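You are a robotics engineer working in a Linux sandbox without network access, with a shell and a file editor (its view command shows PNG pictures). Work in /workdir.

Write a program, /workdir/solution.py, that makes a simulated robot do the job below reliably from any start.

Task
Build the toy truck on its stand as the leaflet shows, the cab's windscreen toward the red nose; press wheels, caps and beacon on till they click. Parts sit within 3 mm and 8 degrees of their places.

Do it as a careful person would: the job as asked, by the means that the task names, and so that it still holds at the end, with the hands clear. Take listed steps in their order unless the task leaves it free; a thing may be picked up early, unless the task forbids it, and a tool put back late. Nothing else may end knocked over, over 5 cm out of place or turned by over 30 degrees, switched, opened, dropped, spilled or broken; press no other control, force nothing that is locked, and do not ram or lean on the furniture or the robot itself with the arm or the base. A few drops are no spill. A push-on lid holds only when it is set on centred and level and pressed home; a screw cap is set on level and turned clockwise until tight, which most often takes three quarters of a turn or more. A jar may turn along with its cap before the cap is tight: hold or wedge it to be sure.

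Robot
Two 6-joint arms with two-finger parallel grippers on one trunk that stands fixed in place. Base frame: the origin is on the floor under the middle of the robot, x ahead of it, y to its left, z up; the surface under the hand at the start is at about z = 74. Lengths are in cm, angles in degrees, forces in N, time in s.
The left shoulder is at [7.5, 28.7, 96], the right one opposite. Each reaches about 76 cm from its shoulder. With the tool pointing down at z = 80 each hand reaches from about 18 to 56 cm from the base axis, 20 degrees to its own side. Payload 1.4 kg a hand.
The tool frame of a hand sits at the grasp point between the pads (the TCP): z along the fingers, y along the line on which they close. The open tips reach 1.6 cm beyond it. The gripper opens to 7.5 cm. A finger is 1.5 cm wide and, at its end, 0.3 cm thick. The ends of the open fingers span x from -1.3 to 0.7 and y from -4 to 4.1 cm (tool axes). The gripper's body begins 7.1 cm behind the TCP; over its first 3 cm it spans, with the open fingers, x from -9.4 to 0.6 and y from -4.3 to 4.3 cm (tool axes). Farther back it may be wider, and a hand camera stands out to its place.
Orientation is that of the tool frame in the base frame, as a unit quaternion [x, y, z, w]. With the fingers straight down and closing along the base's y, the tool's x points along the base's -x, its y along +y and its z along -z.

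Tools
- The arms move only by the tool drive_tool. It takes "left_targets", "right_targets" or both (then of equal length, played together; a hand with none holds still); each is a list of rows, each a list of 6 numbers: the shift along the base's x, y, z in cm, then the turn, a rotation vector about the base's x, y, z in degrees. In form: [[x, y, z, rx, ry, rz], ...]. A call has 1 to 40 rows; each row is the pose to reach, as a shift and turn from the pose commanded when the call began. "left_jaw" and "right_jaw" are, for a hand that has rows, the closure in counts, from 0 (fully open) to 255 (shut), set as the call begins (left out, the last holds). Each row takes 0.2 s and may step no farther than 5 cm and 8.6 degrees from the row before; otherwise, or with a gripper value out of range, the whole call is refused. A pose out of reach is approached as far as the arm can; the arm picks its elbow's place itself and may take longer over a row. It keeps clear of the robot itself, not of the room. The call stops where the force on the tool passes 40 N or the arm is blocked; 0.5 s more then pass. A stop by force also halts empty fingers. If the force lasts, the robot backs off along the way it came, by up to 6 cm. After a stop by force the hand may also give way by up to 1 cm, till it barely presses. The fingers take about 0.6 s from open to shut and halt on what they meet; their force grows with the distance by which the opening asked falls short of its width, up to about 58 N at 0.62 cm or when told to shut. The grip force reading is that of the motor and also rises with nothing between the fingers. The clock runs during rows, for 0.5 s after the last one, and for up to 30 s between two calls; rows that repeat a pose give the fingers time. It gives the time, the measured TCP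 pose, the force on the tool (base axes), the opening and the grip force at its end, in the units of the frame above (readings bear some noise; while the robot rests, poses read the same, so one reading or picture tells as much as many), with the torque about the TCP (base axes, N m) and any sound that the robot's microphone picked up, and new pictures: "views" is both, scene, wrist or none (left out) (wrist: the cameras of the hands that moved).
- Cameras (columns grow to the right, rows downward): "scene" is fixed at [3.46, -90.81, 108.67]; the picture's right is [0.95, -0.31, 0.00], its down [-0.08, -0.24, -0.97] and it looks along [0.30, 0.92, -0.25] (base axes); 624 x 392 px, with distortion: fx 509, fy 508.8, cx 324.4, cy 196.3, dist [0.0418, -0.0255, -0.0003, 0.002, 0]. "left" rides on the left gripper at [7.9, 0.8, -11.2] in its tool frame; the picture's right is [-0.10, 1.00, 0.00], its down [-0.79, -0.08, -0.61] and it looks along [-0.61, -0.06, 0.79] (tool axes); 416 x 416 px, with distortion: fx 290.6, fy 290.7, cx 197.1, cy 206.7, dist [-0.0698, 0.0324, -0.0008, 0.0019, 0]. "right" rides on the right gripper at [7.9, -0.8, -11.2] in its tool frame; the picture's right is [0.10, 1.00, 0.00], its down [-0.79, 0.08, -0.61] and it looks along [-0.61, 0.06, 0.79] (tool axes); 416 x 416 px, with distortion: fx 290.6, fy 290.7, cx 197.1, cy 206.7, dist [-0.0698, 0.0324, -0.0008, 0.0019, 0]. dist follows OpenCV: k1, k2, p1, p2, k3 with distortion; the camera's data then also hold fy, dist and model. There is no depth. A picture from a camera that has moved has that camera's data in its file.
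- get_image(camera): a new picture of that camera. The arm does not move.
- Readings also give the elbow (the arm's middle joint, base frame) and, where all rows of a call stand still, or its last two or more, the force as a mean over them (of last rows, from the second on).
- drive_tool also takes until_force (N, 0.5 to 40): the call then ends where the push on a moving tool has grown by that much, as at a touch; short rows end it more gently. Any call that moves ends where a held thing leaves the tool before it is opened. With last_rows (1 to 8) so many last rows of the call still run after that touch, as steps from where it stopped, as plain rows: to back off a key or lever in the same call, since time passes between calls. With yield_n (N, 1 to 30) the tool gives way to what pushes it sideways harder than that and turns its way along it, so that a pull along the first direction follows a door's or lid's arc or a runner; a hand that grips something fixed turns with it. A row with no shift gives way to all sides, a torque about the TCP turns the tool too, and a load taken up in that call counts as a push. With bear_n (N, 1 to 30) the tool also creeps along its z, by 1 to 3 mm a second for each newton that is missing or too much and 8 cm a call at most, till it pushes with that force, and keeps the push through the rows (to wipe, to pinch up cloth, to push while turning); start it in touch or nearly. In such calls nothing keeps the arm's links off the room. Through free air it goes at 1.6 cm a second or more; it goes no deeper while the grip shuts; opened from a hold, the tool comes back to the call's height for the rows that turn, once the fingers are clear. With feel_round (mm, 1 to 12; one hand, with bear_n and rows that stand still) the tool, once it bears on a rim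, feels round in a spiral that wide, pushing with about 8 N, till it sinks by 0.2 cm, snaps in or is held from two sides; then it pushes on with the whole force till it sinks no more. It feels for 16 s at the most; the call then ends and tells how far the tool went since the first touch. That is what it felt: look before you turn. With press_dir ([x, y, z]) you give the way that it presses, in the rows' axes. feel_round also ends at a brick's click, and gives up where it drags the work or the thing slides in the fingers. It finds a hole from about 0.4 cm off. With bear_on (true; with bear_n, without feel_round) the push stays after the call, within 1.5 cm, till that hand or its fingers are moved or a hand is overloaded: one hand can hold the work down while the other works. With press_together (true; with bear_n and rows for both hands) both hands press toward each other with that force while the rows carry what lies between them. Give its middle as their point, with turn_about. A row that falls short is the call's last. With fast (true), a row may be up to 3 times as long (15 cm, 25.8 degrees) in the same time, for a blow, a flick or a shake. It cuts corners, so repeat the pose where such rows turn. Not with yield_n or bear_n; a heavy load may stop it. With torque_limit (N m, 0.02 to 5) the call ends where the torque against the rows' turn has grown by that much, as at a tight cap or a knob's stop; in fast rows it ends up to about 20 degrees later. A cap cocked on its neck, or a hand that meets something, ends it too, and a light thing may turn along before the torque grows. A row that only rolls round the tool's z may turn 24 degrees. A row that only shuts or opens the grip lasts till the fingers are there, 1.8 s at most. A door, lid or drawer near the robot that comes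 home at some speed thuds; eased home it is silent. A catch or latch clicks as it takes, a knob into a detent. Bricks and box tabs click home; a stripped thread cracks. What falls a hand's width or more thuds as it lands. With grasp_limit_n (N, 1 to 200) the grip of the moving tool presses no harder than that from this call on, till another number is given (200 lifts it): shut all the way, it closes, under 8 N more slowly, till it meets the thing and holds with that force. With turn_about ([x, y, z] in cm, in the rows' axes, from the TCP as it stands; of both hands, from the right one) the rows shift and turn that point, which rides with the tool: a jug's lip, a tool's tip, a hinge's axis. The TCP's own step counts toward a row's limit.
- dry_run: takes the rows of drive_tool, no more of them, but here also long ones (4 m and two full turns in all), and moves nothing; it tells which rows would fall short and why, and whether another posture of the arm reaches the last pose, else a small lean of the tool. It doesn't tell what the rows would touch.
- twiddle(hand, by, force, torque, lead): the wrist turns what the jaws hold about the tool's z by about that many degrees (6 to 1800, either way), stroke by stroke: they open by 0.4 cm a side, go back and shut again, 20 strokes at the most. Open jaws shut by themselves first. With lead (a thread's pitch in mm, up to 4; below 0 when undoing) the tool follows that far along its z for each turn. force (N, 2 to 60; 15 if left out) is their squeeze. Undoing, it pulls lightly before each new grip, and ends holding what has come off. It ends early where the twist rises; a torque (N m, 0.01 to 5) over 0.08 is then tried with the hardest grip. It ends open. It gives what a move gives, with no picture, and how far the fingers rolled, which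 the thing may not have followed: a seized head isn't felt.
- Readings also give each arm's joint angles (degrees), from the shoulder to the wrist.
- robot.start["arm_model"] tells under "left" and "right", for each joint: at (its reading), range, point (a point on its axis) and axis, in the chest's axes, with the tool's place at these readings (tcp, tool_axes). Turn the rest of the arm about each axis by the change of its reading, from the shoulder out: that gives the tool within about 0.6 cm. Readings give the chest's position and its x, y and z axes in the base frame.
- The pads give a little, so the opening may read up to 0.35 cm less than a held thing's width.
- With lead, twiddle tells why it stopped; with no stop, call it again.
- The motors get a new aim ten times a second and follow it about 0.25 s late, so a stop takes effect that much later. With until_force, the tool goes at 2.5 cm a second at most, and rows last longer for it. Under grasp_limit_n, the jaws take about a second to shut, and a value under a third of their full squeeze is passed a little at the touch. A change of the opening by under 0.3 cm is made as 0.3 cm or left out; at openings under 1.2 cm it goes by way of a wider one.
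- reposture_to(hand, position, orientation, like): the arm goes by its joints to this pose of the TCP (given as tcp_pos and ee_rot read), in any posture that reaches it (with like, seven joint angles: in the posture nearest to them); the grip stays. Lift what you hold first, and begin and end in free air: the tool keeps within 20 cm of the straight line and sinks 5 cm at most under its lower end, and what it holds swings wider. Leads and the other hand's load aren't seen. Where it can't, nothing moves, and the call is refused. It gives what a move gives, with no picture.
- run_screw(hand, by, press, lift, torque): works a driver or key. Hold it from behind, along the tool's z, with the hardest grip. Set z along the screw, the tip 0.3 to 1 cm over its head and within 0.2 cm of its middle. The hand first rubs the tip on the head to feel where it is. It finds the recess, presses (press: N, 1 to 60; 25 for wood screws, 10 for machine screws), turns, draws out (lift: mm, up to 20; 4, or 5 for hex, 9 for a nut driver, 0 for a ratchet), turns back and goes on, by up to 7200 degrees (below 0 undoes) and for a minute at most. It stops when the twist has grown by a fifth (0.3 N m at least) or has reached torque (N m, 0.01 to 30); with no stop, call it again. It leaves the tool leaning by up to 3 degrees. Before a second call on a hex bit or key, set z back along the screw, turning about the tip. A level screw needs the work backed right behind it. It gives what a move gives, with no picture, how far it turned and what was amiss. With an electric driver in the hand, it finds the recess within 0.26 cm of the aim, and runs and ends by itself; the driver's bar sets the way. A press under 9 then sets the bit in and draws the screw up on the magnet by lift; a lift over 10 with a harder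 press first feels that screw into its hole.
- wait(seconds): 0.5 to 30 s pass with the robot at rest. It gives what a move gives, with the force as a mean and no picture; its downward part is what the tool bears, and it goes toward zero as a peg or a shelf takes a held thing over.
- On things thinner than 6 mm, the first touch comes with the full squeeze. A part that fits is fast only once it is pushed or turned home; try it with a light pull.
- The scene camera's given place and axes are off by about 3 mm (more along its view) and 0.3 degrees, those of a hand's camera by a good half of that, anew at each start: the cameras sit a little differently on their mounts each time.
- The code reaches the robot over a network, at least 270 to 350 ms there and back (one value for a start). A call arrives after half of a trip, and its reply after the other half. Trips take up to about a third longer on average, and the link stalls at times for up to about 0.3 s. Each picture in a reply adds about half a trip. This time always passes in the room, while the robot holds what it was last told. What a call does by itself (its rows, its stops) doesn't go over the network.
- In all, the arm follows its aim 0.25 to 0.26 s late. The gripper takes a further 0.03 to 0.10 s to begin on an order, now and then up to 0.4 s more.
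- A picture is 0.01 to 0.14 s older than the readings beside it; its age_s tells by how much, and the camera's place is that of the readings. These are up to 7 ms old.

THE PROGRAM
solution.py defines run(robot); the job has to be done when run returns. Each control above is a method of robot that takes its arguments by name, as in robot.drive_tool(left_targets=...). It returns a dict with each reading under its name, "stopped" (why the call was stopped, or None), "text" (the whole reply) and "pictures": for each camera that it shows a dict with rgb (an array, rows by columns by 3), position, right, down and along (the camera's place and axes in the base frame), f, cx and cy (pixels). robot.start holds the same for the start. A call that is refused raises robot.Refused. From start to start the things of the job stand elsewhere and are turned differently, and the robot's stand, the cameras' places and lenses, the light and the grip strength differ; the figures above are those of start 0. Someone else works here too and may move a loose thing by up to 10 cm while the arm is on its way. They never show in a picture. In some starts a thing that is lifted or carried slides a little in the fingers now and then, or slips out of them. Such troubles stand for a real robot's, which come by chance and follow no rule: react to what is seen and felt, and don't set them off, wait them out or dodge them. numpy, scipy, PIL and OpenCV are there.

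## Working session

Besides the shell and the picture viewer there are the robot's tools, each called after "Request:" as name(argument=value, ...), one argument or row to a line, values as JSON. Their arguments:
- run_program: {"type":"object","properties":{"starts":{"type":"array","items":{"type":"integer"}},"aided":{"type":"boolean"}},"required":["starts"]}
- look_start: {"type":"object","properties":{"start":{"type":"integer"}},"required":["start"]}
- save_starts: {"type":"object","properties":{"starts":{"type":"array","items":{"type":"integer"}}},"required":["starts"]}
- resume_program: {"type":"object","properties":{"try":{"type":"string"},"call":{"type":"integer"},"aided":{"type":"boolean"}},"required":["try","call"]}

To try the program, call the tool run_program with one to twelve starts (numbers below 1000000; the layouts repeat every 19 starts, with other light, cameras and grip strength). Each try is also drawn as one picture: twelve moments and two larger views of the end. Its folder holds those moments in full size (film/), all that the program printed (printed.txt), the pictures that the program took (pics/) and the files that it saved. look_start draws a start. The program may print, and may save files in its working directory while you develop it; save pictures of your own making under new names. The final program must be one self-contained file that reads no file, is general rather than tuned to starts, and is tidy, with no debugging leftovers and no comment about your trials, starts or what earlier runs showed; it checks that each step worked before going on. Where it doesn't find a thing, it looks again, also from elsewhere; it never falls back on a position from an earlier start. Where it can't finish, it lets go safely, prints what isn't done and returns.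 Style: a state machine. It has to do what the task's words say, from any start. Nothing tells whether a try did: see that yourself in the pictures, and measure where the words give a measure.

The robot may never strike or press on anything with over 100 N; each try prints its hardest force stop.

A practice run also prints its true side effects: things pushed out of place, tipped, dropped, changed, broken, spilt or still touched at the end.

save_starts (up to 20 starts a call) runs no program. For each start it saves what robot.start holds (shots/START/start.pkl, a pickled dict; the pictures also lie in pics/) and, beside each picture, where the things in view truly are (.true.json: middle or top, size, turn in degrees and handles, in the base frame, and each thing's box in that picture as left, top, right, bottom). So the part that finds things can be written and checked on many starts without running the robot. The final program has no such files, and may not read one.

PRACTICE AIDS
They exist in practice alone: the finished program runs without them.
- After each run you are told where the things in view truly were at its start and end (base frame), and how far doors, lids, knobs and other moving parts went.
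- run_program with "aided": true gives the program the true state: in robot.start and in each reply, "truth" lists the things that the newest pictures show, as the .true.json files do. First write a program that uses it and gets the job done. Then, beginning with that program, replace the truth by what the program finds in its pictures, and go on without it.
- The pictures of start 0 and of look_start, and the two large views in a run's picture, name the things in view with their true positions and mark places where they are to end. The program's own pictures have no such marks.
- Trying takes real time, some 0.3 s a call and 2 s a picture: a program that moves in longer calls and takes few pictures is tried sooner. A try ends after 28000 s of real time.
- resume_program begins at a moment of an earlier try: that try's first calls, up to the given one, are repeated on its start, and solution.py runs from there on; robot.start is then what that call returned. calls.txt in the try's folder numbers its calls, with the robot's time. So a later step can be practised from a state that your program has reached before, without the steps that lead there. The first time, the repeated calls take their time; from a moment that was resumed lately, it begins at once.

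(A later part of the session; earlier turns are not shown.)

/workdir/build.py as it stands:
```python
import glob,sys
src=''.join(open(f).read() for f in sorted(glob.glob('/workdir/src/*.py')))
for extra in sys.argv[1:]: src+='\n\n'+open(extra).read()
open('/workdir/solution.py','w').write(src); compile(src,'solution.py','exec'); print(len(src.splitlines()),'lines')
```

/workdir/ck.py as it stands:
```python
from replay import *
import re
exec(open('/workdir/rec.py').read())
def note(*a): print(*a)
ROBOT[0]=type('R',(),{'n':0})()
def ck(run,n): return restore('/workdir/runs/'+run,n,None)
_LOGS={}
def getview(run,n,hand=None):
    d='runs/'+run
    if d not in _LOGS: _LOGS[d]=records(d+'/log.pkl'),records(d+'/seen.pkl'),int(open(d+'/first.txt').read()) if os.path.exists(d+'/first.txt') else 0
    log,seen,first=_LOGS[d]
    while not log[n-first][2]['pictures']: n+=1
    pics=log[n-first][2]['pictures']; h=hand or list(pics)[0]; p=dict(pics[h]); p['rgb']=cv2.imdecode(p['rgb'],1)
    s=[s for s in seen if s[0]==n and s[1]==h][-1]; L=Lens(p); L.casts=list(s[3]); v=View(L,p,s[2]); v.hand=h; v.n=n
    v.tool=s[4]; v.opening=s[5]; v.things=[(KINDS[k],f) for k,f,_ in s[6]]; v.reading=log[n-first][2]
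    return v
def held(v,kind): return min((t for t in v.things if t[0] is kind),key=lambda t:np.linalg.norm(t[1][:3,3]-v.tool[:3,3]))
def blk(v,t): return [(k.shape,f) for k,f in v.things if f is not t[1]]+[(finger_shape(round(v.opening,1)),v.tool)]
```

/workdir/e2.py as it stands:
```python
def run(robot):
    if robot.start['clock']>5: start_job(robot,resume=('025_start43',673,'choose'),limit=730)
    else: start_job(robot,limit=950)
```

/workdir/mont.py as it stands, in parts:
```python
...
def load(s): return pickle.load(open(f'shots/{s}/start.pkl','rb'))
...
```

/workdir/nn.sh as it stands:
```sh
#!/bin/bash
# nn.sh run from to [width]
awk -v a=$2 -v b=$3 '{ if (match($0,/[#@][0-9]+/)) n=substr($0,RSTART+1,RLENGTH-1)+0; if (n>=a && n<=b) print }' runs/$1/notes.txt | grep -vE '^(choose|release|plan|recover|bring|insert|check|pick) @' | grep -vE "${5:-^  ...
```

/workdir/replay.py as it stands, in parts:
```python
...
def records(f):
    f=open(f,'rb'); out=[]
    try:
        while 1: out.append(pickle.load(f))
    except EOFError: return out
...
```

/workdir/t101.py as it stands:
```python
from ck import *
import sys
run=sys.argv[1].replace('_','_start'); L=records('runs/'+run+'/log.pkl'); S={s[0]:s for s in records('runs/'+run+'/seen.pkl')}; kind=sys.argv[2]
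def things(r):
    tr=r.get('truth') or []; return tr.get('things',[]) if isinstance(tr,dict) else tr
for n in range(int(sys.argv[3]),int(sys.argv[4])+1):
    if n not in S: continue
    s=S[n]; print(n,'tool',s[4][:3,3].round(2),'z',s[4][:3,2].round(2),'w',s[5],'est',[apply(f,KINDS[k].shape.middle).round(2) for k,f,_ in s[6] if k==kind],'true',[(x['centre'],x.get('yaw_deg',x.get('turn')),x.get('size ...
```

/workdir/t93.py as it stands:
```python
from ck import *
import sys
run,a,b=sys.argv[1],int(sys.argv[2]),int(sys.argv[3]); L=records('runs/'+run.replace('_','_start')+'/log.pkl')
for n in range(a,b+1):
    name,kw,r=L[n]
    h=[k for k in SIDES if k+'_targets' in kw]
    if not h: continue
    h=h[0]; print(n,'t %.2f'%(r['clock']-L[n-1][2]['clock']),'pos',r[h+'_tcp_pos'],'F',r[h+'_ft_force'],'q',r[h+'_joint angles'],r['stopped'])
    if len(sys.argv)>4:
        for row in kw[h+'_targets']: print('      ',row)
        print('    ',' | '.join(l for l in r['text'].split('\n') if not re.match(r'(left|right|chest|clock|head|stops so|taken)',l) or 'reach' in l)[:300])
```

```bash
cd /workdir && ./nn.sh 025_start85 165 300 140 | cut -c1-140 | head -90
```

```text
study @167 motor left
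 move motor left w 1.86 cost 4.2 z [0.16 0.3 -0.94] [0.21 -0.34 -0.91] from [50. 19.5 76.2] to [60.7 2.1 78.4] seat
 I jaws #172 1.79 56.8 
 I mouth motor #180 off [-0.03 -0.21 1.23] ang [12.9 0.2 0.2] F [-0. -1. -0.] w 1.79 
 I adv #181 off [0.05 -0.14 0.43] ang [13.1 -0.1 0.1] F [-2. -4. 0.] w 1.79 
 I adv #182 off [0.05 -0.04 0.37] ang [13. -0.4 0.2] F [0. 4. 2.] w 1.79 
 I in #182 off [0.05 -0.04 0.37] ang [13. -0.4 0.2] F [0. 4. 2.] w 1.79 
 relocate #184 motor cha:56,86/121/0 sta:63,92/50/0 mot:36,65/9/0 mot:71,90/65/1 mot:73,95/90/1
 I verdict #184 motor False 0.8224844
 I verdict #185 motor False 0.79844975
 SETBACK @185 check: the motor does not sit in its place
study @186 motor left
 move motor left w 1.86 cost 5.7 z [0.3 -0.33 -0.89] [0.21 -0.34 -0.91] from [60.7 2.1 78.4] to [60.6 2.1 78.4] seat
 I jaws #193 1.79 57.1 
 I mouth motor #201 off [0. -0.1 1.09] ang [13.2 -0.1 0.1] F [-2. -6. 1.] w 1.79 
 I adv #202 off [-0. -0.06 0.29] ang [13.2 0. -0.] F [-2. -6. 0.] w 1.79 
 I adv #203 off [0.02 -0.15 0.13] ang [13.1 -0. -0.3] F [-1. 1. 2.] w 1.79 
 I in #203 off [0.02 -0.15 0.13] ang [13.1 -0. -0.3] F [-1. 1. 2.] w 1.79 
 I verdict #205 motor True 0.8143415
 I sits motor #205 off [0.04 -0.03 -0.02] ang [0.5 1.1 0.1] F [-2. -5. -1.] w 2.38 
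study @205 wheel left
 move wheel left w 4.2 cost 10.4 z [0.8 0.11 -0.59] [0. -0.57 -0.82] from [57.7 32.6 75.9] to [56.2 21.1 77.3] rest
 I jaws #210 4.06 57.1 
put_down @212 wheel left
study @216 wheel left
 move wheel left w 4.2 cost 5.4 z [0.24 0.41 -0.88] [0.44 -0.23 -0.87] from [56.5 21. 77.2] to [63.1 12.5 78.2] seat
 I jaws #221 4.06 57.1 
 I mouth wheel #227 off [-0.01 0.01 1.23] ang 0.2 F [-2. -1. 6.] w 4.06 
 I adv #228 off [0.03 0.02 0.47] ang 0.9 F [-1. -1. 7.] w 4.06 
 I adv #229 off [0.02 0.02 0.18] ang 0.1 F [-2. -1. 6.] w 4.06 
 I in #229 off [0.02 0.02 0.18] ang 0.1 F [-2. -1. 6.] w 4.06 
 I verdict #231 wheel True 0.78095484
 I sits wheel #231 off [-0.03 -0.03 0.17] ang 1.1 F [-2. -1. 6.] w 4.76 
squeeze @231 wheel left
 I jaws #235 3.81 57.0 heard: snap
 I verdict #237 wheel True 0.828673
 I sits wheel #237 off [-0.02 -0. 0.02] ang 0.6 F [-1. -1. 0.] w 4.90 
study @237 wheel left
 move wheel left w 4.2 cost 14.1 z [0.34 -0.54 -0.77] [-0. -0.77 -0.64] from [50.9 34.7 75.9] to [45.8 -8.9 77.3] rest
 I jaws #242 4.09 57.3 
put_down @244 wheel left
 relocate #246 wheel whe:58,92/32/1 cab:60,84/36/0 spa:83,97/62/0 spa:95,100/14/0 spa:61,89/33/2 cap:61,88/28/0 cap:49,86/22/0
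study @249 wheel left
 move wheel right w 4.2 cost 9.2 z [0.06 0.58 -0.81] [0.59 0.39 -0.7] from [45.8 -9.1 77.2] to [63. -0.1 78.2] seat
 I jaws #255 4.06 57.5 
 I mouth wheel #261 off [0.02 0.04 1.17] ang 0.2 F [-4. 2. 9.] w 4.06 
 I adv #262 off [-0.06 -0.05 0.44] ang 1.9 F [-2. 1. 6.] w 4.06 
 I adv #263 off [-0.02 -0.11 0.1] ang 1.5 F [1. 1. -1.] w 4.06 
 I in #263 off [-0.02 -0.11 0.1] ang 1.5 F [1. 1. -1.] w 4.06 
 I verdict #265 wheel True 0.6584492
 I sits wheel #265 off [-0.02 0.02 0.18] ang 0.7 F [-3. 2. 5.] w 4.76 
squeeze @265 wheel right
 SETBACK @265 squeeze: no room to press the part home
 I verdict #267 wheel True 0.66779244
 I sits wheel #267 off [-0.05 0.01 0.21] ang 1.6 F [-0. -0. -4.] w 4.76 
squeeze @267 wheel right
 I jaws #272 3.72 56.9 heard: snap
 I verdict #274 wheel True 0.72407144
 relocate #274 motor cha:14,27/24/6! sta:42,60/15/1 mot:32,38/14/4! mot:24,51/12/6! mot:61,92/31/12 mot:68,84/35/5 whe:24,51/13/10! whe:30,3
 SETBACK @274 check: the motor may have left its place
 relocate #276 motor cha:51,73/83/4 sta:47,70/20/3 mot:78,90/51/3 mot:52,86/42/8 mot:64,78/34/2 mot:68,93/51/4 whe:14,24/3/13! whe:28,43/3/0
 I verdict #276 motor False 0.8190933
 I verdict #277 motor True 0.7895441
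 I sits motor #277 off [0.01 0.19 -0.1] ang [1.4 -119.8 -0.8] F [-2. 2. -1.] w 4.93 
 I verdict #278 wheel True 0.6785656
 I sits wheel #278 off [-0.01 -0.01 -0.] ang 0.5 F [0. -1. -6.] w 4.93 
study @278 wheel right
 move wheel left w 4.2 cost 4.1 z [0.76 -0.09 -0.65] [0.22 0.6 -0.77] from [51.4 27. 75.9] to [54.6 33.1 77.3] rest
 I jaws #284 4.06 56.8 
put_down @286 wheel left
study @290 wheel left
 move wheel left w 4.2 cost 0.7 z [0.06 0.17 -0.98] [0.17 0.01 -0.99] from [54.5 33.1 77.2] to [53. 12.3 78.2] seat
 I jaws #296 4.06 57.1 
 I mouth wheel #300 off [0.02 -0.03 1.09] ang 0.7 F [1. -1. 5.] w 4.06 
```

```bash
cd /workdir && ./nn.sh 025_start40 312 326 150 XXXX | cut -c1-150; ./nn.sh 025_start52 50 62 150 | cut -c1-150;  ./nn.sh 025_start52 264 272 150 XXXX| cut -c1-150
```

```text
 #312 r cha:44,71/40/4 sta:68,83/33/1 mot:59,93/54/3 mot:38,68/4/1! mot:32,81/7/0 mot:46,64/45/2 whe:65,90/10/0 whe:38,50/15/0! spa:43,75/6/0
 I mouth spacer #312 off [-0.03 -0.07 3.73] ang 0.3 F [1. -2. 1.] w 1.14 
 #313 r cha:45,72/37/0 sta:67,89/32/1 mot:61,94/55/1 mot:45,78/3/1! mot:31,77/6/0 mot:47,64/46/1 whe:66,89/9/0 whe:39,47/15/0! spa:39,79/6/0
 I adv #313 off [-0.03 -0.01 3.09] ang 0.1 F [3. -2. -0.] w 1.14 
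 #314 r cha:46,76/38/0 sta:68,89/33/0 mot:58,92/49/1 mot:30,80/5/0! mot:45,66/44/1 whe:62,87/9/0 whe:38,49/14/0! spa:35,69/5/0!
 I adv #314 off [-0.01 0.02 2.56] ang 0.0 F [-1. -1. 2.] w 1.14 
 I in #314 off [-0.01 0.02 2.56] ang 0.0 F [-1. -1. 2.] w 1.14 
 #316 r cha:43,73/39/0 sta:80,94/35/0 mot:63,87/58/0 mot:32,46/3/0! mot:37,68/12/0 mot:40,50/40/0! whe:67,90/17/0 whe:41,49/14/0 spa:65,94/42/0
 I verdict #316 spacer True 0.5568014
 I sits spacer #316 off [0.02 0.01 0.] ang 1.0 F [1. -1. -2.] w 1.84 
study @316 spacer right
 #317 r dec:77,94/154/2 spa:76,97/27/0 cap:57,77/40/0
 move spacer left w 1.3 cost 0.0 z [-0. 0. -1.] [0.01 0. -1.] from [18.7 -15.5 76.3] to [35.7 0. 80.9] seat
 #319 l cab:94,100/14/1
 #320 l NOGRID 
 SETBACK @320 pick: the left hand was held up
study @321 spacer left
 #323 r spa:80,99/28/0 dec:74,94/160/3 cap:63,79/44/0
 move spacer right w 1.3 cost 0.1 z [-0.09 0.01 -1.] [-0.07 -0.02 -1.] from [18.7 -15.5 76.3] to [35.7 0. 80.9] seat
 #324 r dec:72,88/59/2
 #325 r NOGRID 
 I mouth motor #50 off [0.01 -0.01 0.92] ang [0. -0.3 -0.1] F [-0. -0. 2.] w 1.80 
 I adv #51 off [-0.01 0. 0.09] ang [-0. -0.3 -0.2] F [1. -2. 1.] w 1.80 
 I adv #52 off [-0.01 0.01 -0.08] ang [0. -0.4 -0.2] F [-0. -0. 2.] w 1.80 
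 I in #52 off [-0.01 0.01 -0.08] ang [0. -0.4 -0.2] F [-0. -0. 2.] w 1.80 
 I verdict #54 motor True 0.9078847
 I sits motor #54 off [0.04 0.03 -0.03] ang [-0.2 -0.7 -0.2] F [-1. 2. -1.] w 2.40 
study @54 motor right
 SETBACK @56 plan: no way to take the motor
study @57 motor left
 move motor left w 6.3 cost 4.3 z [0.64 -0.32 -0.7] [0.43 0.25 -0.87] from [47. 13.2 76.] to [44.3 6.6 76.5] rest
 I jaws #62 6.19 56.8 
 #264 l whe:33,54/13/0! whe:63,86/36/1
 relocate #264 wheel whe:55,67/28/7 whe:63,86/36/1
 #267 l whe:2,3/1/2! whe:61,80/11/0
study @267 wheel left
 #268 l cha:7,21/1/0! sta:37,71/3/0! whe:0,2/0/0! dec:60,74/9/0
 SETBACK @268 study: the wheel is not to be seen clearly
study @269 wheel left
 #270 l dec:79,100/23/0 whe:62,91/28/0 cap:51,83/34/2
 move wheel left w 4.2 cost 3.5 z [0.07 0.55 -0.83] [0. -0.64 -0.77] from [36.5 27.7 75.3] to [45.9 21.6 77.3] rest
 #271 l whe:68,92/38/4
 #272 l whe:62,88/35/2
```

```bash
cd /workdir && export OMP_NUM_THREADS=1 OPENBLAS_NUM_THREADS=1; python3 t93.py 025_40 317 323 2>&1 | cut -c1-200; python3 - <<'E'
from replay import *
L=records('runs/025_start40/log.pkl')
for n in (318,319,320,321):
    print(n,L[n][2]['stopped'],[l for l in L[n][2]['text'].split('\n') if 'reach' in l or 'stop' in l], L[n][2]['left_ft_force'])
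E
./nn.sh 025_start52 252 268 150 | cut -c1-150; python3 t101.py 025_52 wheel 262 268 | cut -c1-330
```

```text
317 t 3.80 pos [21.38, -13.54, 81.85] F [1.0, 0.5, -0.4] q [36.3, 26.5, 0.0, 117.8, 52.6, 80.9, 20.9] None
318 t 5.50 pos [26.05, -44.02, 102.53] F [1.2, -0.6, 0.4] q [-35.1, -4.7, 0.0, 97.8, 76.9, 89.8, -0.1] None
319 t 6.70 pos [17.49, -18.02, 81.77] F [0.6, 0.6, 1.9] q [71.5, 56.5, 0.0, 58.1, 60.1, 89.0, 65.6] None
320 t 1.80 pos [17.43, -18.02, 80.25] F [-0.3, 0.0, 1.0] q [71.6, 57.4, 0.0, 60.0, 57.2, 89.0, 65.6] None
321 t 1.60 pos [17.42, -18.02, 80.24] F [-0.6, 1.2, 0.6] q [71.6, 57.4, 0.0, 60.0, 57.2, 89.0, 65.6] None
322 t 7.00 pos [26.03, 43.98, 102.49] F [-0.2, 0.7, -0.1] q [-34.9, -4.8, 0.0, 98.0, 76.9, 90.1, 0.4] None
323 t 3.90 pos [21.44, -13.5, 81.89] F [0.1, -0.4, 0.7] q [36.3, 26.4, 0.0, 117.8, 52.5, 80.9, 20.3] None
318 None [] [0.3, 0.4, -0.7]
319 None [] [0.6, 0.6, 1.9]
320 None ["left hand out of reach, approached as far as the arm can: row 3 (row 3: the arm would meet the robot's body; short by 0.4 cm and 0.0 degrees)"] [-0.3, 0.0, 1.0]
321 None ["left hand out of reach, approached as far as the arm can: row 2 (row 2: the arm would meet the robot's body; short by 0.3 cm and 0.0 degrees)"] [-0.6, 1.2, 0.6]
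 I jaws #253 3.79 57.0 heard: snap
 I verdict #255 wheel True 0.8527472
 I sits wheel #255 off [0.01 0.01 0.02] ang 0.3 F [-0. -1. -0.] w 4.99 
study @255 wheel right
 move wheel left w 4.2 cost 4.1 z [0.18 -0.75 -0.64] [0.41 0.49 -0.77] from [30.5 10.3 75.9] to [33.9 17.1 77.3] rest
 I jaws #261 4.08 56.9 
put_down @263 wheel left
 relocate #264 wheel whe:55,67/28/7 whe:63,86/36/1
study @267 wheel left
 SETBACK @268 study: the wheel is not to be seen clearly
262 tool [30.25 11.31 76.94] z [ 0.19 -0.74 -0.64] w 4.08 est [array([30.51, 10.27, 75.97]), array([52.47, -1.89, 78.17]), array([ 52.55, -14.32,  78.12]), array([36.53, 27.66, 75.33])] true [([52.7, -2.1, 78.2], None, [4.2, 4.2, 1.6]), ([30.7, 10.0, 75.9], None, [4.2, 4.2, 1.6]), ([36.6, 27.4, 75.4], None, [4.2, 4.2, 1.6]), ([5
263 tool [30.2  11.32 80.03] z [ 0.19 -0.74 -0.64] w 4.08 est [array([30.46, 10.29, 79.07]), array([52.47, -1.9 , 78.17]), array([ 52.55, -14.32,  78.13]), array([36.53, 27.66, 75.33])] true [([52.7, -2.1, 78.2], None, [4.2, 4.2, 1.6]), ([30.6, 10.0, 79.0], None, [4.2, 4.2, 1.6]), ([36.6, 27.4, 75.4], None, [4.2, 4.2, 1.6]), ([5
264 tool [33.16 16.41 80.29] z [ 0.4   0.49 -0.77] w 4.08 est [array([33.76, 17.14, 79.22]), array([52.47, -1.9 , 78.17]), array([ 52.55, -14.32,  78.13]), array([36.5 , 27.67, 75.35])] true [([52.7, -2.1, 78.2], None, [4.2, 4.2, 1.6]), ([33.9, 16.9, 79.2], None, [4.2, 4.2, 1.6]), ([36.6, 27.4, 75.4], None, [4.2, 4.2, 1.6]), ([5
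267 tool [33.32 16.97 81.62] z [ 0.18  0.23 -0.96] w 4.78 est [array([33.93, 17.42, 77.28]), array([52.47, -1.9 , 78.17]), array([ 52.55, -14.32,  78.13]), array([36.5 , 27.67, 75.35])] true [([52.7, -2.1, 78.2], None, [4.2, 4.2, 1.6]), ([34.9, 18.8, 75.9], None, [4.2, 4.2, 1.6]), ([36.6, 27.4, 75.4], None, [4.2, 4.2, 1.6]), ([5
268 tool [33.22 17.04 83.67] z [ 0.09 -0.15 -0.99] w 4.78 est [array([33.93, 17.42, 77.29]), array([52.47, -1.9 , 78.17]), array([ 52.55, -14.32,  78.13]), array([36.5 , 27.67, 75.35])] true [([52.7, -2.1, 78.2], None, [4.2, 4.2, 1.6]), ([34.9, 18.8, 75.9], None, [4.2, 4.2, 1.6]), ([36.6, 27.4, 75.4], None, [4.2, 4.2, 1.6]), ([5
```

```bash
cd /workdir && rm -rf src_026 && cp -r src src_028 && python3 build.py rec.py e2.py; df -h /workdir | tail -1
```

```text
3295 lines
/dev/vda        252G   21G   61G  26% /
```

Request:
run_program(
  starts=[63,67,69,70,72,73,74,62,104,68,71,75],
  aided=true,
)

```text
start 63: the program ran to its end; ended at 1851 s after 594 calls; force stops 0; side effects: none; picture: runs/028_start63/film.png
truly, at the start (base frame, cm): drive motor middle [63.1, 34.0, 76.7], turned -5.0 degrees; drive motor middle [57.8, 27.6, 76.7], turned 163.0 degrees; drive motor middle [60.5, 42.6, 76.2], turned 88.0 degrees; drive motor middle [37.5, 25.9, 76.7], turned 143.0 degrees; spacer middle [56.0, -11.4, 76.2], turned -157.0 degrees; spacer middle [34.7, -12.5, 76.2], turned 102.0 degrees; spacer middle [47.6, -27.3, 76.2], turned 14.0 degrees; spacer middle [40.2, -26.5, 76.2], turned -155.0 degrees; truck deck middle [39.0, 6.5, 76.6], turned -91.0 degrees; truck cab middle [48.8, -12.2, 77.3], turned -178.0 degrees; battery pack middle [59.0, -17.0, 75.9], turned -84.0 degrees; bottle cap wheel middle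 [37.3, 36.5, 75.9], turned 12.0 degrees; bottle cap wheel middle [38.4, 42.6, 74.8], turned 174.0 degrees; bottle cap wheel middle [47.3, 39.8, 75.9], turned -134.0 degrees; bottle cap wheel middle [45.8, 26.0, 75.9], turned -90.0 degrees; post cap middle [31.4, -15.5, 74.7], turned -73.0 degrees
truly, at the end (base frame, cm): drive motor middle [56.3, 10.7, 78.2], turned -90.0 degrees; drive motor middle [49.7, 10.7, 78.2], turned -90.0 degrees; drive motor middle [49.8, 2.4, 78.2], turned 90.0 degrees; spacer middle [51.2, -1.8, 78.2], turned 78.0 degrees; spacer middle [51.1, 15.0, 78.2], turned 172.0 degrees; spacer middle [55.0, -1.8, 78.2], turned -152.0 degrees; truck deck middle [53.1, 6.6, 79.9], turned -90.0 degrees; truck cab middle [53.0, 2.0, 82.0], turned -90.0 degrees; battery pack middle [53.1, 10.2, 80.6], turned -90.0 degrees; bottle cap wheel middle [48.2, 12.7, 78.2], turned -90.0 degrees; bottle cap wheel middle [48.3, 0.4, 78.2], turned -90.0 degrees; bottle cap wheel middle [57.9, 12.8, 78.2], turned -90.0 degrees; bottle cap wheel middle [57.8, 0.4, 78.2], turned -90.0 degrees; post cap middle [51.2, 15.0, 80.5], turned 67.0 degrees; post cap middle [55.0, -1.8, 80.5], turned 75.0 degrees; post cap middle [55.0, 15.0, 80.5], turned -58.0 degrees
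Setback: the motor slipped out of the fingers.
Setback: the spacer is not to be seen clearly.
Setback: the cap slipped out of the fingers.
calls 594 real 2710 cpu 232

start 67: the program ran to its end; ended at 1677 s after 534 calls; force stops 0; side effects: none; picture: runs/028_start67/film.png
truly, at the start (base frame, cm): drive motor middle [31.8, 5.1, 76.7], turned -170.0 degrees; drive motor middle [44.6, 18.9, 76.7], turned -6.0 degrees; drive motor middle [50.2, 9.5, 76.7], turned -85.0 degrees; spacer middle [28.0, -27.9, 76.2], turned 56.0 degrees; spacer middle [22.1, -20.1, 74.6], turned 78.0 degrees; spacer middle [44.5, -32.1, 76.2], turned -23.0 degrees; spacer middle [28.1, -35.7, 76.2], turned 77.0 degrees; truck deck middle [29.0, -8.5, 76.6], turned -91.0 degrees; truck cab middle [49.5, -31.1, 77.3], turned 110.0 degrees; battery pack middle [47.5, -37.5, 75.9], turned 164.0 degrees; bottle cap wheel middle [23.0, 21.5, 75.8], turned -34.0 degrees; bottle cap wheel middle [28.0, 11.0, 75.9], turned -90.0 degrees; bottle cap wheel middle [46.6, 28.5, 74.8], turned 69.0 degrees; bottle cap wheel middle [35.7, 18.1, 75.9], turned 124.0 degrees; post cap middle [55.1, -14.9, 74.6], turned 83.0 degrees; post cap middle [28.3, -19.9, 75.8], turned 96.0 degrees
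truly, at the end (base frame, cm): drive motor middle [39.7, -12.6, 78.2], turned 90.0 degrees; drive motor middle [46.3, -4.3, 78.2], turned -90.0 degrees; drive motor middle [39.7, -4.3, 78.2], turned -90.0 degrees; drive motor middle [46.3, -12.6, 78.2], turned 90.0 degrees; truck deck middle [42.9, -8.4, 79.9], turned -90.0 degrees; bottle cap wheel middle [38.2, -14.7, 78.2], turned -90.0 degrees; bottle cap wheel middle [38.2, -2.3, 78.2], turned -90.0 degrees; bottle cap wheel middle [47.8, -14.7, 78.2], turned 90.0 degrees; bottle cap wheel middle [47.8, -2.3, 78.2], turned -90.0 degrees; post cap middle [44.9, -0.1, 80.5], turned 56.0 degrees; post cap middle [41.1, -0.1, 80.5], turned -167.0 degrees; red plug middle [46.9, 37.6, 74.6], turned -1.0 degrees; red lead middle [49.0, 45.8, 74.3]; red plug middle [51.1, 37.6, 74.6], turned -179.0 degrees; duster middle [54.9, -60.3, 75.7], its own corners [[49.4, -58.3, 74.3], [52.6, -67.1, 74.3], [65.3, -68.0, 74.3], [56.5, -45.2, 74.6]], 46% lying open
Setback: the cap is not to be seen clearly.
calls 534 real 2367 cpu 222

start 69: the program ran to its end; ended at 1776 s after 569 calls; force stops 0; side effects: none; picture: runs/028_start69/film.png
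truly, at the start (base frame, cm): drive motor middle [60.2, 25.2, 75.6], turned 100.0 degrees; drive motor middle [31.7, 31.7, 75.6], turned -3.0 degrees; drive motor middle [50.0, 24.2, 76.7], turned -164.0 degrees; drive motor middle [55.8, 13.2, 76.7], turned 40.0 degrees; spacer middle [30.3, 8.2, 76.2], turned 134.0 degrees; spacer middle [54.8, -33.3, 76.2], turned 133.0 degrees; spacer middle [29.4, -42.4, 75.1], turned 133.0 degrees; spacer middle [41.5, -38.3, 75.1], turned 106.0 degrees; truck deck middle [34.0, -3.5, 76.6], turned -91.0 degrees; truck cab middle [50.3, -25.8, 77.3], turned 158.0 degrees; battery pack middle [54.7, -19.0, 75.9], turned 132.0 degrees; bottle cap wheel middle [32.9, 23.2, 75.9], turned -52.0 degrees; bottle cap wheel middle [29.2, 14.7, 75.9], turned -31.0 degrees; bottle cap wheel middle [49.9, 33.3, 74.8], turned 168.0 degrees; bottle cap wheel middle [40.7, 13.1, 75.9], turned -179.0 degrees; post cap middle [41.1, -19.1, 75.8], turned 28.0 degrees
truly, at the end (base frame, cm): drive motor middle [44.7, 0.6, 78.2], turned -90.0 degrees; drive motor middle [51.3, 0.6, 78.2], turned -90.0 degrees; drive motor middle [44.7, -7.6, 78.2], turned 90.0 degrees; drive motor middle [51.3, -7.7, 78.2], turned 90.0 degrees; spacer middle [46.1, -11.9, 78.2], turned 80.0 degrees; spacer middle [50.0, -11.9, 78.2], turned 159.0 degrees; truck deck middle [48.0, -3.6, 79.9], turned -90.0 degrees; truck cab middle [48.0, -8.2, 82.0], turned -90.0 degrees; battery pack middle [48.0, 0.0, 80.6], turned 90.0 degrees; bottle cap wheel middle [52.8, 2.7, 78.2], turned 90.0 degrees; bottle cap wheel middle [43.2, -9.7, 78.2], turned 90.0 degrees; bottle cap wheel middle [52.8, -9.7, 78.2], turned -90.0 degrees; bottle cap wheel middle [43.2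, 2.7, 78.2], turned 90.0 degrees; post cap middle [46.1, -11.9, 80.5], turned 58.0 degrees; post cap middle [49.9, 4.9, 80.5], turned -151.0 degrees; post cap middle [49.9, -11.9, 80.5], turned 62.0 degrees
Setback: the wheel does not go in.
Setback: the cap did not click.
calls 569 real 2492 cpu 223

start 70: the program ran to its end; ended at 1817 s after 567 calls; force stops 0; side effects: none; picture: runs/028_start70/film.png
truly, at the start (base frame, cm): drive motor middle [60.7, 34.1, 75.6], turned -88.0 degrees; drive motor middle [50.9, 22.5, 76.7], turned 158.0 degrees; drive motor middle [62.7, 40.6, 75.1], turned 56.0 degrees; drive motor middle [31.9, 25.7, 76.7], turned -154.0 degrees; spacer middle [32.0, 19.2, 76.2], turned -157.0 degrees; spacer middle [27.8, -10.2, 75.1], turned 139.0 degrees; spacer middle [31.1, -32.0, 75.1], turned -126.0 degrees; spacer middle [43.9, -25.8, 76.2], turned -146.0 degrees; truck deck middle [34.0, 6.5, 76.6], turned -91.0 degrees; truck cab middle [42.6, -13.8, 77.3], turned -98.0 degrees; battery pack middle [53.7, -10.5, 75.9], turned -105.0 degrees; bottle cap wheel middle [31.3, 41.0, 75.8], turned -76.0 degrees; bottle cap wheel middle [34.3, 33.8, 75.9], turned 77.0 degrees; bottle cap wheel middle [44.0, 37.8, 75.9], turned -60.0 degrees; bottle cap wheel middle [41.5, 29.5, 75.9], turned 8.0 degrees; post cap middle [27.2, -7.4, 74.6], turned -87.0 degrees
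truly, at the end (base frame, cm): drive motor middle [44.6, 2.5, 78.2], turned 89.0 degrees; drive motor middle [44.8, 10.7, 78.2], turned -91.0 degrees; drive motor middle [51.2, 2.3, 78.2], turned 89.0 degrees; drive motor middle [51.4, 10.6, 78.2], turned -91.0 degrees; spacer middle [46.0, -1.8, 78.2], turned 135.0 degrees; truck deck middle [48.0, 6.6, 79.9], turned -91.0 degrees; truck cab middle [48.0, 2.0, 82.0], turned -91.0 degrees; battery pack middle [48.1, 10.2, 80.6], turned 89.0 degrees; bottle cap wheel middle [43.1, 0.5, 78.2], turned 89.0 degrees; bottle cap wheel middle [43.3, 12.8, 78.2], turned -91.0 degrees; bottle cap wheel middle [52.7, 0.2, 78.2], turned -91.0 degrees; bottle cap wheel middle [52.9, 12.6, 78.2], turned -91.0 degrees; post cap middle [49.7, -1.9, 80.5], turned 113.0 degrees; post cap middle [50.0, 14.9, 80.5], turned 44.0 degrees; post cap middle [45.9, -1.8, 80.5], turned -53.0 degrees; post cap middle [46.3, 15.0, 80.5], turned 90.0 degrees
Setback: the cap does not go in.
calls 567 real 2499 cpu 225

start 72: the program ran to its end; ended at 1519 s after 487 calls; force stops 0; side effects: none; picture: runs/028_start72/film.png
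truly, at the start (base frame, cm): drive motor middle [41.4, 22.5, 76.7], turned -177.0 degrees; drive motor middle [48.4, 5.9, 76.7], turned 76.0 degrees; drive motor middle [61.1, 25.7, 75.6], turned 154.0 degrees; drive motor middle [55.6, 6.9, 76.7], turned 159.0 degrees; spacer middle [25.8, -12.1, 74.6], turned 91.0 degrees; spacer middle [35.3, -28.7, 76.2], turned -116.0 degrees; spacer middle [41.0, -39.2, 76.2], turned 173.0 degrees; spacer middle [32.7, -48.4, 75.1], turned -128.0 degrees; truck deck middle [34.0, -8.5, 76.6], turned -91.0 degrees; truck cab middle [46.5, -26.5, 77.3], turned -174.0 degrees; battery pack middle [52.7, -29.2, 75.9], turned -159.0 degrees; bottle cap wheel middle [33.4, 29.2, 74.8], turned -118.0 degrees; bottle cap wheel middle [32.7, 19.6, 75.9], turned -124.0 degrees; bottle cap wheel middle [60.9, 18.8, 74.8], turned -114.0 degrees; bottle cap wheel middle [42.8, 17.1, 75.9], turned -76.0 degrees; post cap middle [40.3, -26.0, 75.8], turned -173.0 degrees
truly, at the end (base frame, cm): drive motor middle [44.8, -4.3, 78.2], turned -90.0 degrees; drive motor middle [44.7, -12.6, 78.2], turned 90.0 degrees; drive motor middle [51.4, -4.4, 78.2], turned -90.0 degrees; drive motor middle [51.3, -12.6, 78.2], turned 90.0 degrees; spacer middle [49.9, -0.1, 78.2], turned 12.0 degrees; spacer middle [46.1, -16.9, 78.2], turned -2.0 degrees; spacer middle [49.9, -16.9, 78.2], turned -103.0 degrees; spacer middle [46.2, -0.1, 78.2], turned 132.0 degrees; truck deck middle [48.0, -8.5, 79.9], turned -90.0 degrees; truck cab middle [48.1, -13.1, 82.0], turned -90.0 degrees; battery pack middle [48.0, -4.9, 80.6], turned -90.0 degrees; bottle cap wheel middle [43.2, -14.7, 78.2], turned -90.0 degrees; bottle cap wheel middle [52.8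, -14.7, 78.2], turned -90.0 degrees; bottle cap wheel middle [43.3, -2.2, 78.2], turned 90.0 degrees; bottle cap wheel middle [52.9, -2.3, 78.2], turned -90.0 degrees; post cap middle [46.1, -16.9, 80.5], turned -144.0 degrees
calls 487 real 2233 cpu 212

start 73: the program ran to its end; ended at 1645 s after 551 calls; force stops 0; side effects: none; picture: runs/028_start73/film.png
truly, at the start (base frame, cm): drive motor middle [49.5, 30.0, 76.7], turned -74.0 degrees; drive motor middle [53.8, 19.5, 76.7], turned -94.0 degrees; drive motor middle [60.1, 29.3, 76.7], turned -1.0 degrees; drive motor middle [60.1, 16.0, 76.7], turned 52.0 degrees; spacer middle [32.8, -5.5, 75.1], turned 106.0 degrees; spacer middle [32.7, -21.2, 75.1], turned -83.0 degrees; spacer middle [43.2, -24.5, 76.2], turned -128.0 degrees; spacer middle [51.3, -35.2, 75.1], turned -174.0 degrees; truck deck middle [39.0, 1.5, 76.6], turned -91.0 degrees; truck cab middle [50.2, -14.3, 77.3], turned -96.0 degrees; battery pack middle [58.8, -20.5, 75.9], turned -130.0 degrees; bottle cap wheel middle [37.9, 38.1, 74.8], turned 41.0 degrees; bottle cap wheel middle [40.3, 20.8, 75.9], turned 0.0 degrees; bottle cap wheel middle [53.4, 37.8, 74.8], turned -53.0 degrees; bottle cap wheel middle [47.8, 18.4, 75.9], turned -112.0 degrees; post cap middle [41.1, -19.1, 75.8], turned -48.0 degrees
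truly, at the end (base frame, cm): drive motor middle [56.4, 5.6, 78.2], turned -91.0 degrees; drive motor middle [56.3, -2.6, 78.2], turned 90.0 degrees; drive motor middle [49.7, -2.5, 78.2], turned 89.0 degrees; drive motor middle [49.8, 5.8, 78.2], turned -91.0 degrees; spacer middle [51.0, -6.8, 78.2], turned -158.0 degrees; spacer middle [54.8, -6.8, 78.2], turned 166.0 degrees; truck deck middle [53.1, 1.5, 79.9], turned -91.0 degrees; truck cab middle [53.0, -3.1, 82.0], turned -91.0 degrees; battery pack middle [53.2, 5.1, 80.6], turned -91.0 degrees; bottle cap wheel middle [58.0, 7.7, 78.2], turned -91.0 degrees; bottle cap wheel middle [48.3, 7.8, 78.2], turned -91.0 degrees; bottle cap wheel middle [57.8, -4.7, 78.2], turned 90.0 degrees; bottle cap wheel middle [48.2, -4.6, 78.2], turned 89.0 degrees; post cap middle [51.0, -6.8, 80.5], turned -92.0 degrees; post cap middle [51.3, 10.0, 80.5], turned 58.0 degrees; post cap middle [54.8, -6.9, 80.5], turned 132.0 degrees
calls 551 real 2336 cpu 207

start 74: the program ran to its end; ended at 1764 s after 557 calls; force stops 0; side effects: none; picture: runs/028_start74/film.png
truly, at the start (base frame, cm): drive motor middle [49.1, 33.8, 75.6], turned 25.0 degrees; drive motor middle [37.3, 22.8, 76.7], turned -162.0 degrees; drive motor middle [63.1, 26.9, 76.7], turned -178.0 degrees; drive motor middle [60.2, 14.5, 76.7], turned -85.0 degrees; spacer middle [33.6, -24.6, 76.2], turned -109.0 degrees; spacer middle [42.0, -24.9, 76.2], turned -23.0 degrees; spacer middle [40.9, -32.4, 76.2], turned -72.0 degrees; spacer middle [53.3, -31.2, 76.2], turned -179.0 degrees; truck deck middle [39.0, -3.5, 76.6], turned -91.0 degrees; truck cab middle [57.1, -24.6, 77.3], turned -33.0 degrees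; battery pack middle [46.2, -23.7, 75.9], turned -92.0 degrees; bottle cap wheel middle [34.7, 28.9, 75.9], turned -107.0 degrees; bottle cap wheel middle [39.1, 13.6, 75.9], turned -37.0 degrees; bottle cap wheel middle [48.4, 26.2, 75.9], turned -118.0 degrees; bottle cap wheel middle [46.8, 11.3, 75.9], turned 34.0 degrees; post cap middle [38.7, -26.2, 75.8], turned -52.0 degrees
truly, at the end (base frame, cm): drive motor middle [49.7, 0.7, 78.2], turned -91.0 degrees; drive motor middle [56.3, 0.6, 78.2], turned -91.0 degrees; truck deck middle [53.0, -3.4, 79.9], turned -91.0 degrees; truck cab middle [53.0, -8.0, 82.0], turned -91.0 degrees; battery pack middle [53.0, 0.2, 80.6], turned -91.0 degrees; bottle cap wheel middle [57.8, 2.7, 78.2], turned -91.0 degrees; bottle cap wheel middle [48.1, -9.6, 78.2], turned 90.0 degrees; bottle cap wheel middle [48.2, 2.8, 78.2], turned -91.0 degrees; post cap middle [51.1, 5.0, 80.5], turned -126.0 degrees; post cap middle [54.9, 4.9, 80.5], turned 55.0 degrees; red plug middle [56.9, 42.6, 74.6], turned -1.0 degrees
calls 557 real 2468 cpu 216

start 62: the program ran to its end; ended at 1636 s after 525 calls; force stops 0; side effects: none; picture: runs/028_start62/film.png
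truly, at the start (base frame, cm): drive motor middle [49.7, 39.8, 75.6], turned -157.0 degrees; drive motor middle [46.5, 16.1, 76.7], turned -176.0 degrees; drive motor middle [40.2, 33.0, 76.7], turned -107.0 degrees; drive motor middle [60.3, 19.4, 76.7], turned 64.0 degrees; spacer middle [38.0, 13.9, 76.2], turned -69.0 degrees; spacer middle [35.6, -11.5, 76.2], turned 49.0 degrees; spacer middle [34.2, -29.1, 76.2], turned -142.0 degrees; spacer middle [38.8, -32.3, 76.2], turned 31.0 degrees; truck deck middle [39.0, 1.5, 76.6], turned -91.0 degrees; truck cab middle [51.7, -18.6, 77.3], turned -174.0 degrees; battery pack middle [44.9, -19.2, 75.9], turned 36.0 degrees; bottle cap wheel middle [33.0, 32.8, 75.7], turned 123.0 degrees; bottle cap wheel middle [35.1, 23.4, 75.9], turned -72.0 degrees; bottle cap wheel middle [49.6, 30.2, 75.9], turned -7.0 degrees; bottle cap wheel middle [45.8, 21.0, 75.9], turned -90.0 degrees; post cap middle [35.4, -19.6, 75.8], turned -67.0 degrees
truly, at the end (base frame, cm): drive motor middle [56.5, 5.6, 78.2], turned -92.0 degrees; drive motor middle [49.6, -2.5, 78.2], turned 87.0 degrees; drive motor middle [56.2, -2.7, 78.2], turned 87.0 degrees; drive motor middle [49.8, 5.8, 78.2], turned -92.0 degrees; spacer middle [50.8, -6.7, 78.2], turned -167.0 degrees; spacer middle [54.7, -6.9, 78.2], turned -74.0 degrees; truck deck middle [53.0, 1.6, 79.9], turned -92.0 degrees; truck cab middle [52.8, -3.0, 82.0], turned -92.0 degrees; battery pack middle [53.1, 5.1, 80.6], turned -92.0 degrees; bottle cap wheel middle [58.0, 7.6, 78.2], turned -92.0 degrees; bottle cap wheel middle [48.4, 7.9, 78.2], turned -92.0 degrees; bottle cap wheel middle [48.0, -4.5, 78.2], turned -92.0 degrees; bottle cap wheel middle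 [57.6, -4.8, 78.2], turned -93.0 degrees; post cap middle [50.8, -6.8, 80.5], turned -159.0 degrees; post cap middle [54.6, -6.9, 80.5], turned -88.0 degrees; post cap middle [51.4, 10.0, 80.5], turned -64.0 degrees
calls 525 real 2437 cpu 193

start 104: the program ran to its end; ended at 1917 s after 606 calls; force stops 0; side effects: none; picture: runs/028_start104/film.png
truly, at the start (base frame, cm): drive motor middle [61.8, 45.1, 75.6], turned 111.0 degrees; drive motor middle [58.8, 24.5, 76.7], turned -94.0 degrees; drive motor middle [50.0, 43.5, 76.0], turned 135.0 degrees; drive motor middle [66.1, 28.2, 76.7], turned 9.0 degrees; spacer middle [58.8, -10.3, 76.2], turned 51.0 degrees; spacer middle [49.8, -12.3, 76.2], turned 60.0 degrees; spacer middle [52.0, -33.0, 75.1], turned 11.0 degrees; spacer middle [51.3, -27.1, 76.2], turned 30.0 degrees; truck deck middle [44.0, 6.5, 76.6], turned -91.0 degrees; truck cab middle [64.6, -21.4, 77.3], turned -67.0 degrees; battery pack middle [64.1, -11.1, 75.9], turned 157.0 degrees; bottle cap wheel middle [51.3, 27.2, 75.9], turned 180.0 degrees; bottle cap wheel middle [42.5, 27.7, 75.9], turned 38.0 degrees; bottle cap wheel middle [50.8, 35.0, 75.9], turned -90.0 degrees; bottle cap wheel middle [57.6, 32.8, 75.9], turned 112.0 degrees; post cap middle [54.1, -12.3, 75.8], turned 120.0 degrees
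truly, at the end (base frame, cm): drive motor middle [54.8, 10.7, 78.2], turned -90.0 degrees; drive motor middle [54.7, 2.4, 78.2], turned 89.0 degrees; drive motor middle [61.3, 2.3, 78.2], turned 89.0 degrees; drive motor middle [61.4, 10.6, 78.2], turned -90.0 degrees; spacer middle [56.2, 14.9, 78.2], turned -103.0 degrees; spacer middle [56.0, -1.9, 78.2], turned -85.0 degrees; truck deck middle [58.0, 6.6, 79.9], turned -90.0 degrees; truck cab middle [58.0, 2.0, 82.0], turned -91.0 degrees; battery pack middle [58.0, 10.2, 80.6], turned 90.0 degrees; bottle cap wheel middle [53.3, 12.8, 78.2], turned 90.0 degrees; bottle cap wheel middle [62.7, 0.3, 78.2], turned 89.0 degrees; bottle cap wheel middle [62.9, 12.6, 78.2], turned -90.0 degrees; bottle cap wheel middle [53.2, 0.4, 78.2], turned -91.0 degrees; post cap middle [56.0, -1.9, 80.5], turned 119.0 degrees; post cap middle [60.0, 14.9, 80.5], turned 169.0 degrees; post cap middle [59.8, -1.9, 80.5], turned 2.0 degrees
Setback: no room to press the part home.
calls 606 real 2617 cpu 233

start 68: the program ran to its end; ended at 1866 s after 597 calls; force stops 0; side effects: none; picture: runs/028_start68/film.png
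truly, at the start (base frame, cm): drive motor middle [49.5, 43.7, 76.1], turned -82.0 degrees; drive motor middle [53.9, 24.5, 76.7], turned -94.0 degrees; drive motor middle [45.9, 35.0, 76.7], turned -75.0 degrees; drive motor middle [60.2, 24.5, 76.7], turned -85.0 degrees; spacer middle [34.7, -6.0, 76.2], turned -18.0 degrees; spacer middle [38.2, -8.8, 76.2], turned -73.0 degrees; spacer middle [40.5, -19.4, 76.2], turned -84.0 degrees; spacer middle [47.1, -21.7, 76.2], turned -18.0 degrees; truck deck middle [39.0, 6.5, 76.6], turned -91.0 degrees; truck cab middle [57.7, -23.7, 77.3], turned 22.0 degrees; battery pack middle [44.4, -12.6, 75.9], turned -29.0 degrees; bottle cap wheel middle [35.2, 40.4, 75.9], turned 92.0 degrees; bottle cap wheel middle [32.8, 27.5, 75.7], turned 18.0 degrees; bottle cap wheel middle [52.2, 35.3, 75.9], turned -116.0 degrees; bottle cap wheel middle [47.3, 21.3, 75.9], turned -40.0 degrees; post cap middle [58.1, -11.7, 75.8], turned -141.0 degrees
truly, at the end (base frame, cm): drive motor middle [56.1, 2.3, 78.2], turned 88.0 degrees; drive motor middle [49.6, 2.5, 78.2], turned 88.0 degrees; drive motor middle [49.8, 10.7, 78.2], turned -93.0 degrees; spacer middle [50.8, -1.9, 78.2], turned 99.0 degrees; spacer middle [54.6, -2.0, 78.2], turned 36.0 degrees; truck deck middle [53.1, 6.4, 79.9], turned -92.0 degrees; truck cab middle [52.9, 1.9, 82.0], turned -92.0 degrees; battery pack middle [53.2, 10.0, 80.6], turned 88.0 degrees; bottle cap wheel middle [57.6, 0.2, 78.2], turned -92.0 degrees; bottle cap wheel middle [48.4, 12.9, 78.2], turned 87.0 degrees; bottle cap wheel middle [48.0, 0.5, 78.2], turned -92.0 degrees; post cap middle [50.8, -1.8, 80.5], turned 101.0 degrees; post cap middle [51.4, 15.0, 80.5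], turned 28.0 degrees; post cap middle [54.6, -2.0, 80.5], turned -23.0 degrees; beacon middle [52.9, 1.9, 84.2], turned -136.0 degrees; red plug middle [56.9, 52.6, 74.6], turned -1.0 degrees
calls 597 real 2660 cpu 242

start 71: the program ran to its end; ended at 1780 s after 572 calls; force stops 2, the hardest at 40 N; side effects: none; picture: runs/028_start71/film.png
truly, at the start (base frame, cm): drive motor middle [46.0, 26.7, 76.4], turned 94.0 degrees; drive motor middle [47.2, 13.0, 76.7], turned -117.0 degrees; drive motor middle [55.8, 15.6, 76.7], turned -78.0 degrees; spacer middle [27.5, -33.6, 75.1], turned 2.0 degrees; spacer middle [53.0, -38.9, 76.2], turned 124.0 degrees; spacer middle [41.1, -44.3, 75.1], turned -42.0 degrees; spacer middle [37.9, -43.2, 75.1], turned 63.0 degrees; truck deck middle [34.0, -8.5, 76.6], turned -91.0 degrees; truck cab middle [40.9, -24.8, 77.3], turned -83.0 degrees; battery pack middle [54.0, -32.0, 75.9], turned -84.0 degrees; bottle cap wheel middle [29.6, 21.1, 75.9], turned 42.0 degrees; bottle cap wheel middle [30.7, 10.0, 75.9], turned 20.0 degrees; bottle cap wheel middle [36.6, 27.4, 75.4], turned 110.0 degrees; bottle cap wheel middle [40.7, 15.5, 75.9], turned -17.0 degrees; post cap middle [33.3, 3.4, 75.8], turned 110.0 degrees; post cap middle [35.7, -27.2, 75.8], turned 11.0 degrees
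truly, at the end (base frame, cm): drive motor middle [51.5, -12.5, 78.2], turned 92.0 degrees; drive motor middle [51.2, -4.2, 78.2], turned -88.0 degrees; drive motor middle [44.5, -4.4, 78.2], turned -88.0 degrees; drive motor middle [44.9, -12.8, 78.2], turned 92.0 degrees; truck deck middle [48.0, -8.5, 79.9], turned -88.0 degrees; truck cab middle [48.2, -13.1, 82.0], turned -88.0 degrees; battery pack middle [47.9, -4.9, 80.6], turned 92.0 degrees; bottle cap wheel middle [52.6, -2.1, 78.2], turned 92.0 degrees; bottle cap wheel middle [43.0, -2.4, 78.2], turned -88.0 degrees; bottle cap wheel middle [53.0, -14.5, 78.2], turned 92.0 degrees; bottle cap wheel middle [43.5, -14.9, 78.2], turned 92.0 degrees; post cap middle [50.2, -16.8, 80.5], turned 125.0 degrees; post cap middle [45.8, -0.2, 80.5], turned -72.0 degrees; post cap middle [49.6, 0.0, 80.5], turned -82.0 degrees; red plug middle [51.9, 37.6, 74.6], turned -1.0 degrees
Setback: the motor may have left its place.
Setback: the motor does not sit in its place.
Setback: the fingers missed the motor.
Setback: the cap did not click.
calls 572 real 2578 cpu 222

start 75: the program ran to its end; ended at 1563 s after 509 calls; force stops 0; side effects: none; picture: runs/028_start75/film.png
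truly, at the start (base frame, cm): drive motor middle [33.7, 29.5, 75.6], turned 28.0 degrees; drive motor middle [43.9, 9.5, 76.7], turned -94.0 degrees; drive motor middle [56.6, 19.0, 75.6], turned -54.0 degrees; drive motor middle [50.2, 9.5, 76.7], turned -85.0 degrees; spacer middle [53.4, -18.4, 76.2], turned -18.0 degrees; spacer middle [22.7, -25.4, 75.1], turned 78.0 degrees; spacer middle [41.4, -31.8, 76.2], turned 21.0 degrees; spacer middle [23.9, -44.8, 75.1], turned -9.0 degrees; truck deck middle [29.0, -8.5, 76.6], turned -91.0 degrees; truck cab middle [39.5, -24.1, 77.3], turned 65.0 degrees; battery pack middle [28.4, -27.0, 75.9], turned -68.0 degrees; bottle cap wheel middle [27.8, 21.9, 75.9], turned 98.0 degrees; bottle cap wheel middle [38.4, 7.1, 75.9], turned 173.0 degrees; bottle cap wheel middle [37.9, 16.8, 75.9], turned 127.0 degrees; post cap middle [23.7, -28.4, 75.8], turned -37.0 degrees; post cap middle [48.4, -27.5, 75.8], turned 3.0 degrees
truly, at the end (base frame, cm): drive motor middle [39.7, -4.4, 78.2], turned -89.0 degrees; drive motor middle [39.8, -12.7, 78.2], turned 91.0 degrees; truck deck middle [43.0, -8.5, 79.9], turned -89.0 degrees; truck cab middle [43.1, -13.1, 82.0], turned -89.0 degrees; battery pack middle [42.9, -4.9, 80.6], turned -89.0 degrees; bottle cap wheel middle [38.3, -14.8, 78.2], turned 91.0 degrees; bottle cap wheel middle [38.2, -2.4, 78.2], turned -95.0 degrees; post cap middle [44.8, -0.1, 80.5], turned 67.0 degrees; post cap middle [41.0, -0.1, 80.5], turned -134.0 degrees; duster middle [54.9, -60.3, 75.7], its own corners [[49.4, -58.2, 74.3], [52.7, -67.1, 74.3], [65.3, -68.0, 74.3], [56.6, -45.2, 74.6]], 46% lying open
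Setback: the spacer is not to be seen clearly.
Setback: the battery is not to be seen clearly.
Setback: the battery is not to be seen clearly.
calls 509 real 2221 cpu 202
```

```bash
cd /workdir && export OMP_NUM_THREADS=1 OPENBLAS_NUM_THREADS=1; cat last.py; for r in runs/028_start*; do echo -n "$(basename $r | cut -c10-):$(grep -c snap $r/notes.txt)/$(python3 -c "
import pickle,sys
f=open('$r/log.pkl','rb');n=0;o=[]
try:
    while 1:
        x=pickle.load(f)[2].get('heard'); n+='snap' in str(x)
        if x and 'snap' not in str(x): o.append(x)
except EOFError: print(n,o)") "; done; python3 last.py 028; grep SETBACK runs/028_start*/notes.txt | sed 's/runs.028_start//; s/.notes.txt:  SETBACK//' | cut -c1-110
```

```text
from ck import *
import ck as CK, glob, sys
from PIL import Image
ims=[]
for d in sorted(glob.glob('runs/%s_*'%sys.argv[1]),key=lambda d:int(d.split('start')[1])):
    run=d[5:]; CK._LOGS.clear(); seen=records(d+'/seen.pkl'); v=getview(run,seen[-1][0]); F=[f for k,f in v.things if k is CHASSIS][0]
    im=np.clip(v.rgb,0,255).astype(np.uint8)[10:-10,10:-10]; im=cv2.resize(im[:330],(330,262),interpolation=cv2.INTER_AREA); cv2.putText(im,run[9:],(2,14),0,0.5,(255,255,0),1); ims.append(im)
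while len(ims)%4: ims.append(np.zeros_like(ims[0]))
Image.fromarray(np.vstack([np.hstack(ims[i:i+4]) for i in range(0,len(ims),4)])).save('v/a.png')
104:14/9 [] 62:14/9 [] 63:14/9 [] 67:14/9 [] 68:14/9 [] 69:14/9 [] 70:14/9 [] 71:14/9 [] 72:14/9 [] 73:14/9 [] 74:14/9 [] 75:14/9 [] 104 @220 squeeze: no room to press the part home
63 @48 put_down: the motor slipped out of the fingers
63 @314 study: the spacer is not to be seen clearly
63 @401 put_down: the cap slipped out of the fingers
67 @448 study: the cap is not to be seen clearly
69 @239 insert: the wheel does not go in
69 @501 insert: the cap did not click
70 @440 insert: the cap does not go in
71 @209 bring: the motor may have left its place
71 @216 check: the motor does not sit in its place
71 @223 pick: the fingers missed the motor
71 @488 insert: the cap did not click
75 @342 study: the spacer is not to be seen clearly
75 @445 study: the battery is not to be seen clearly
75 @457 study: the battery is not to be seen clearly
```

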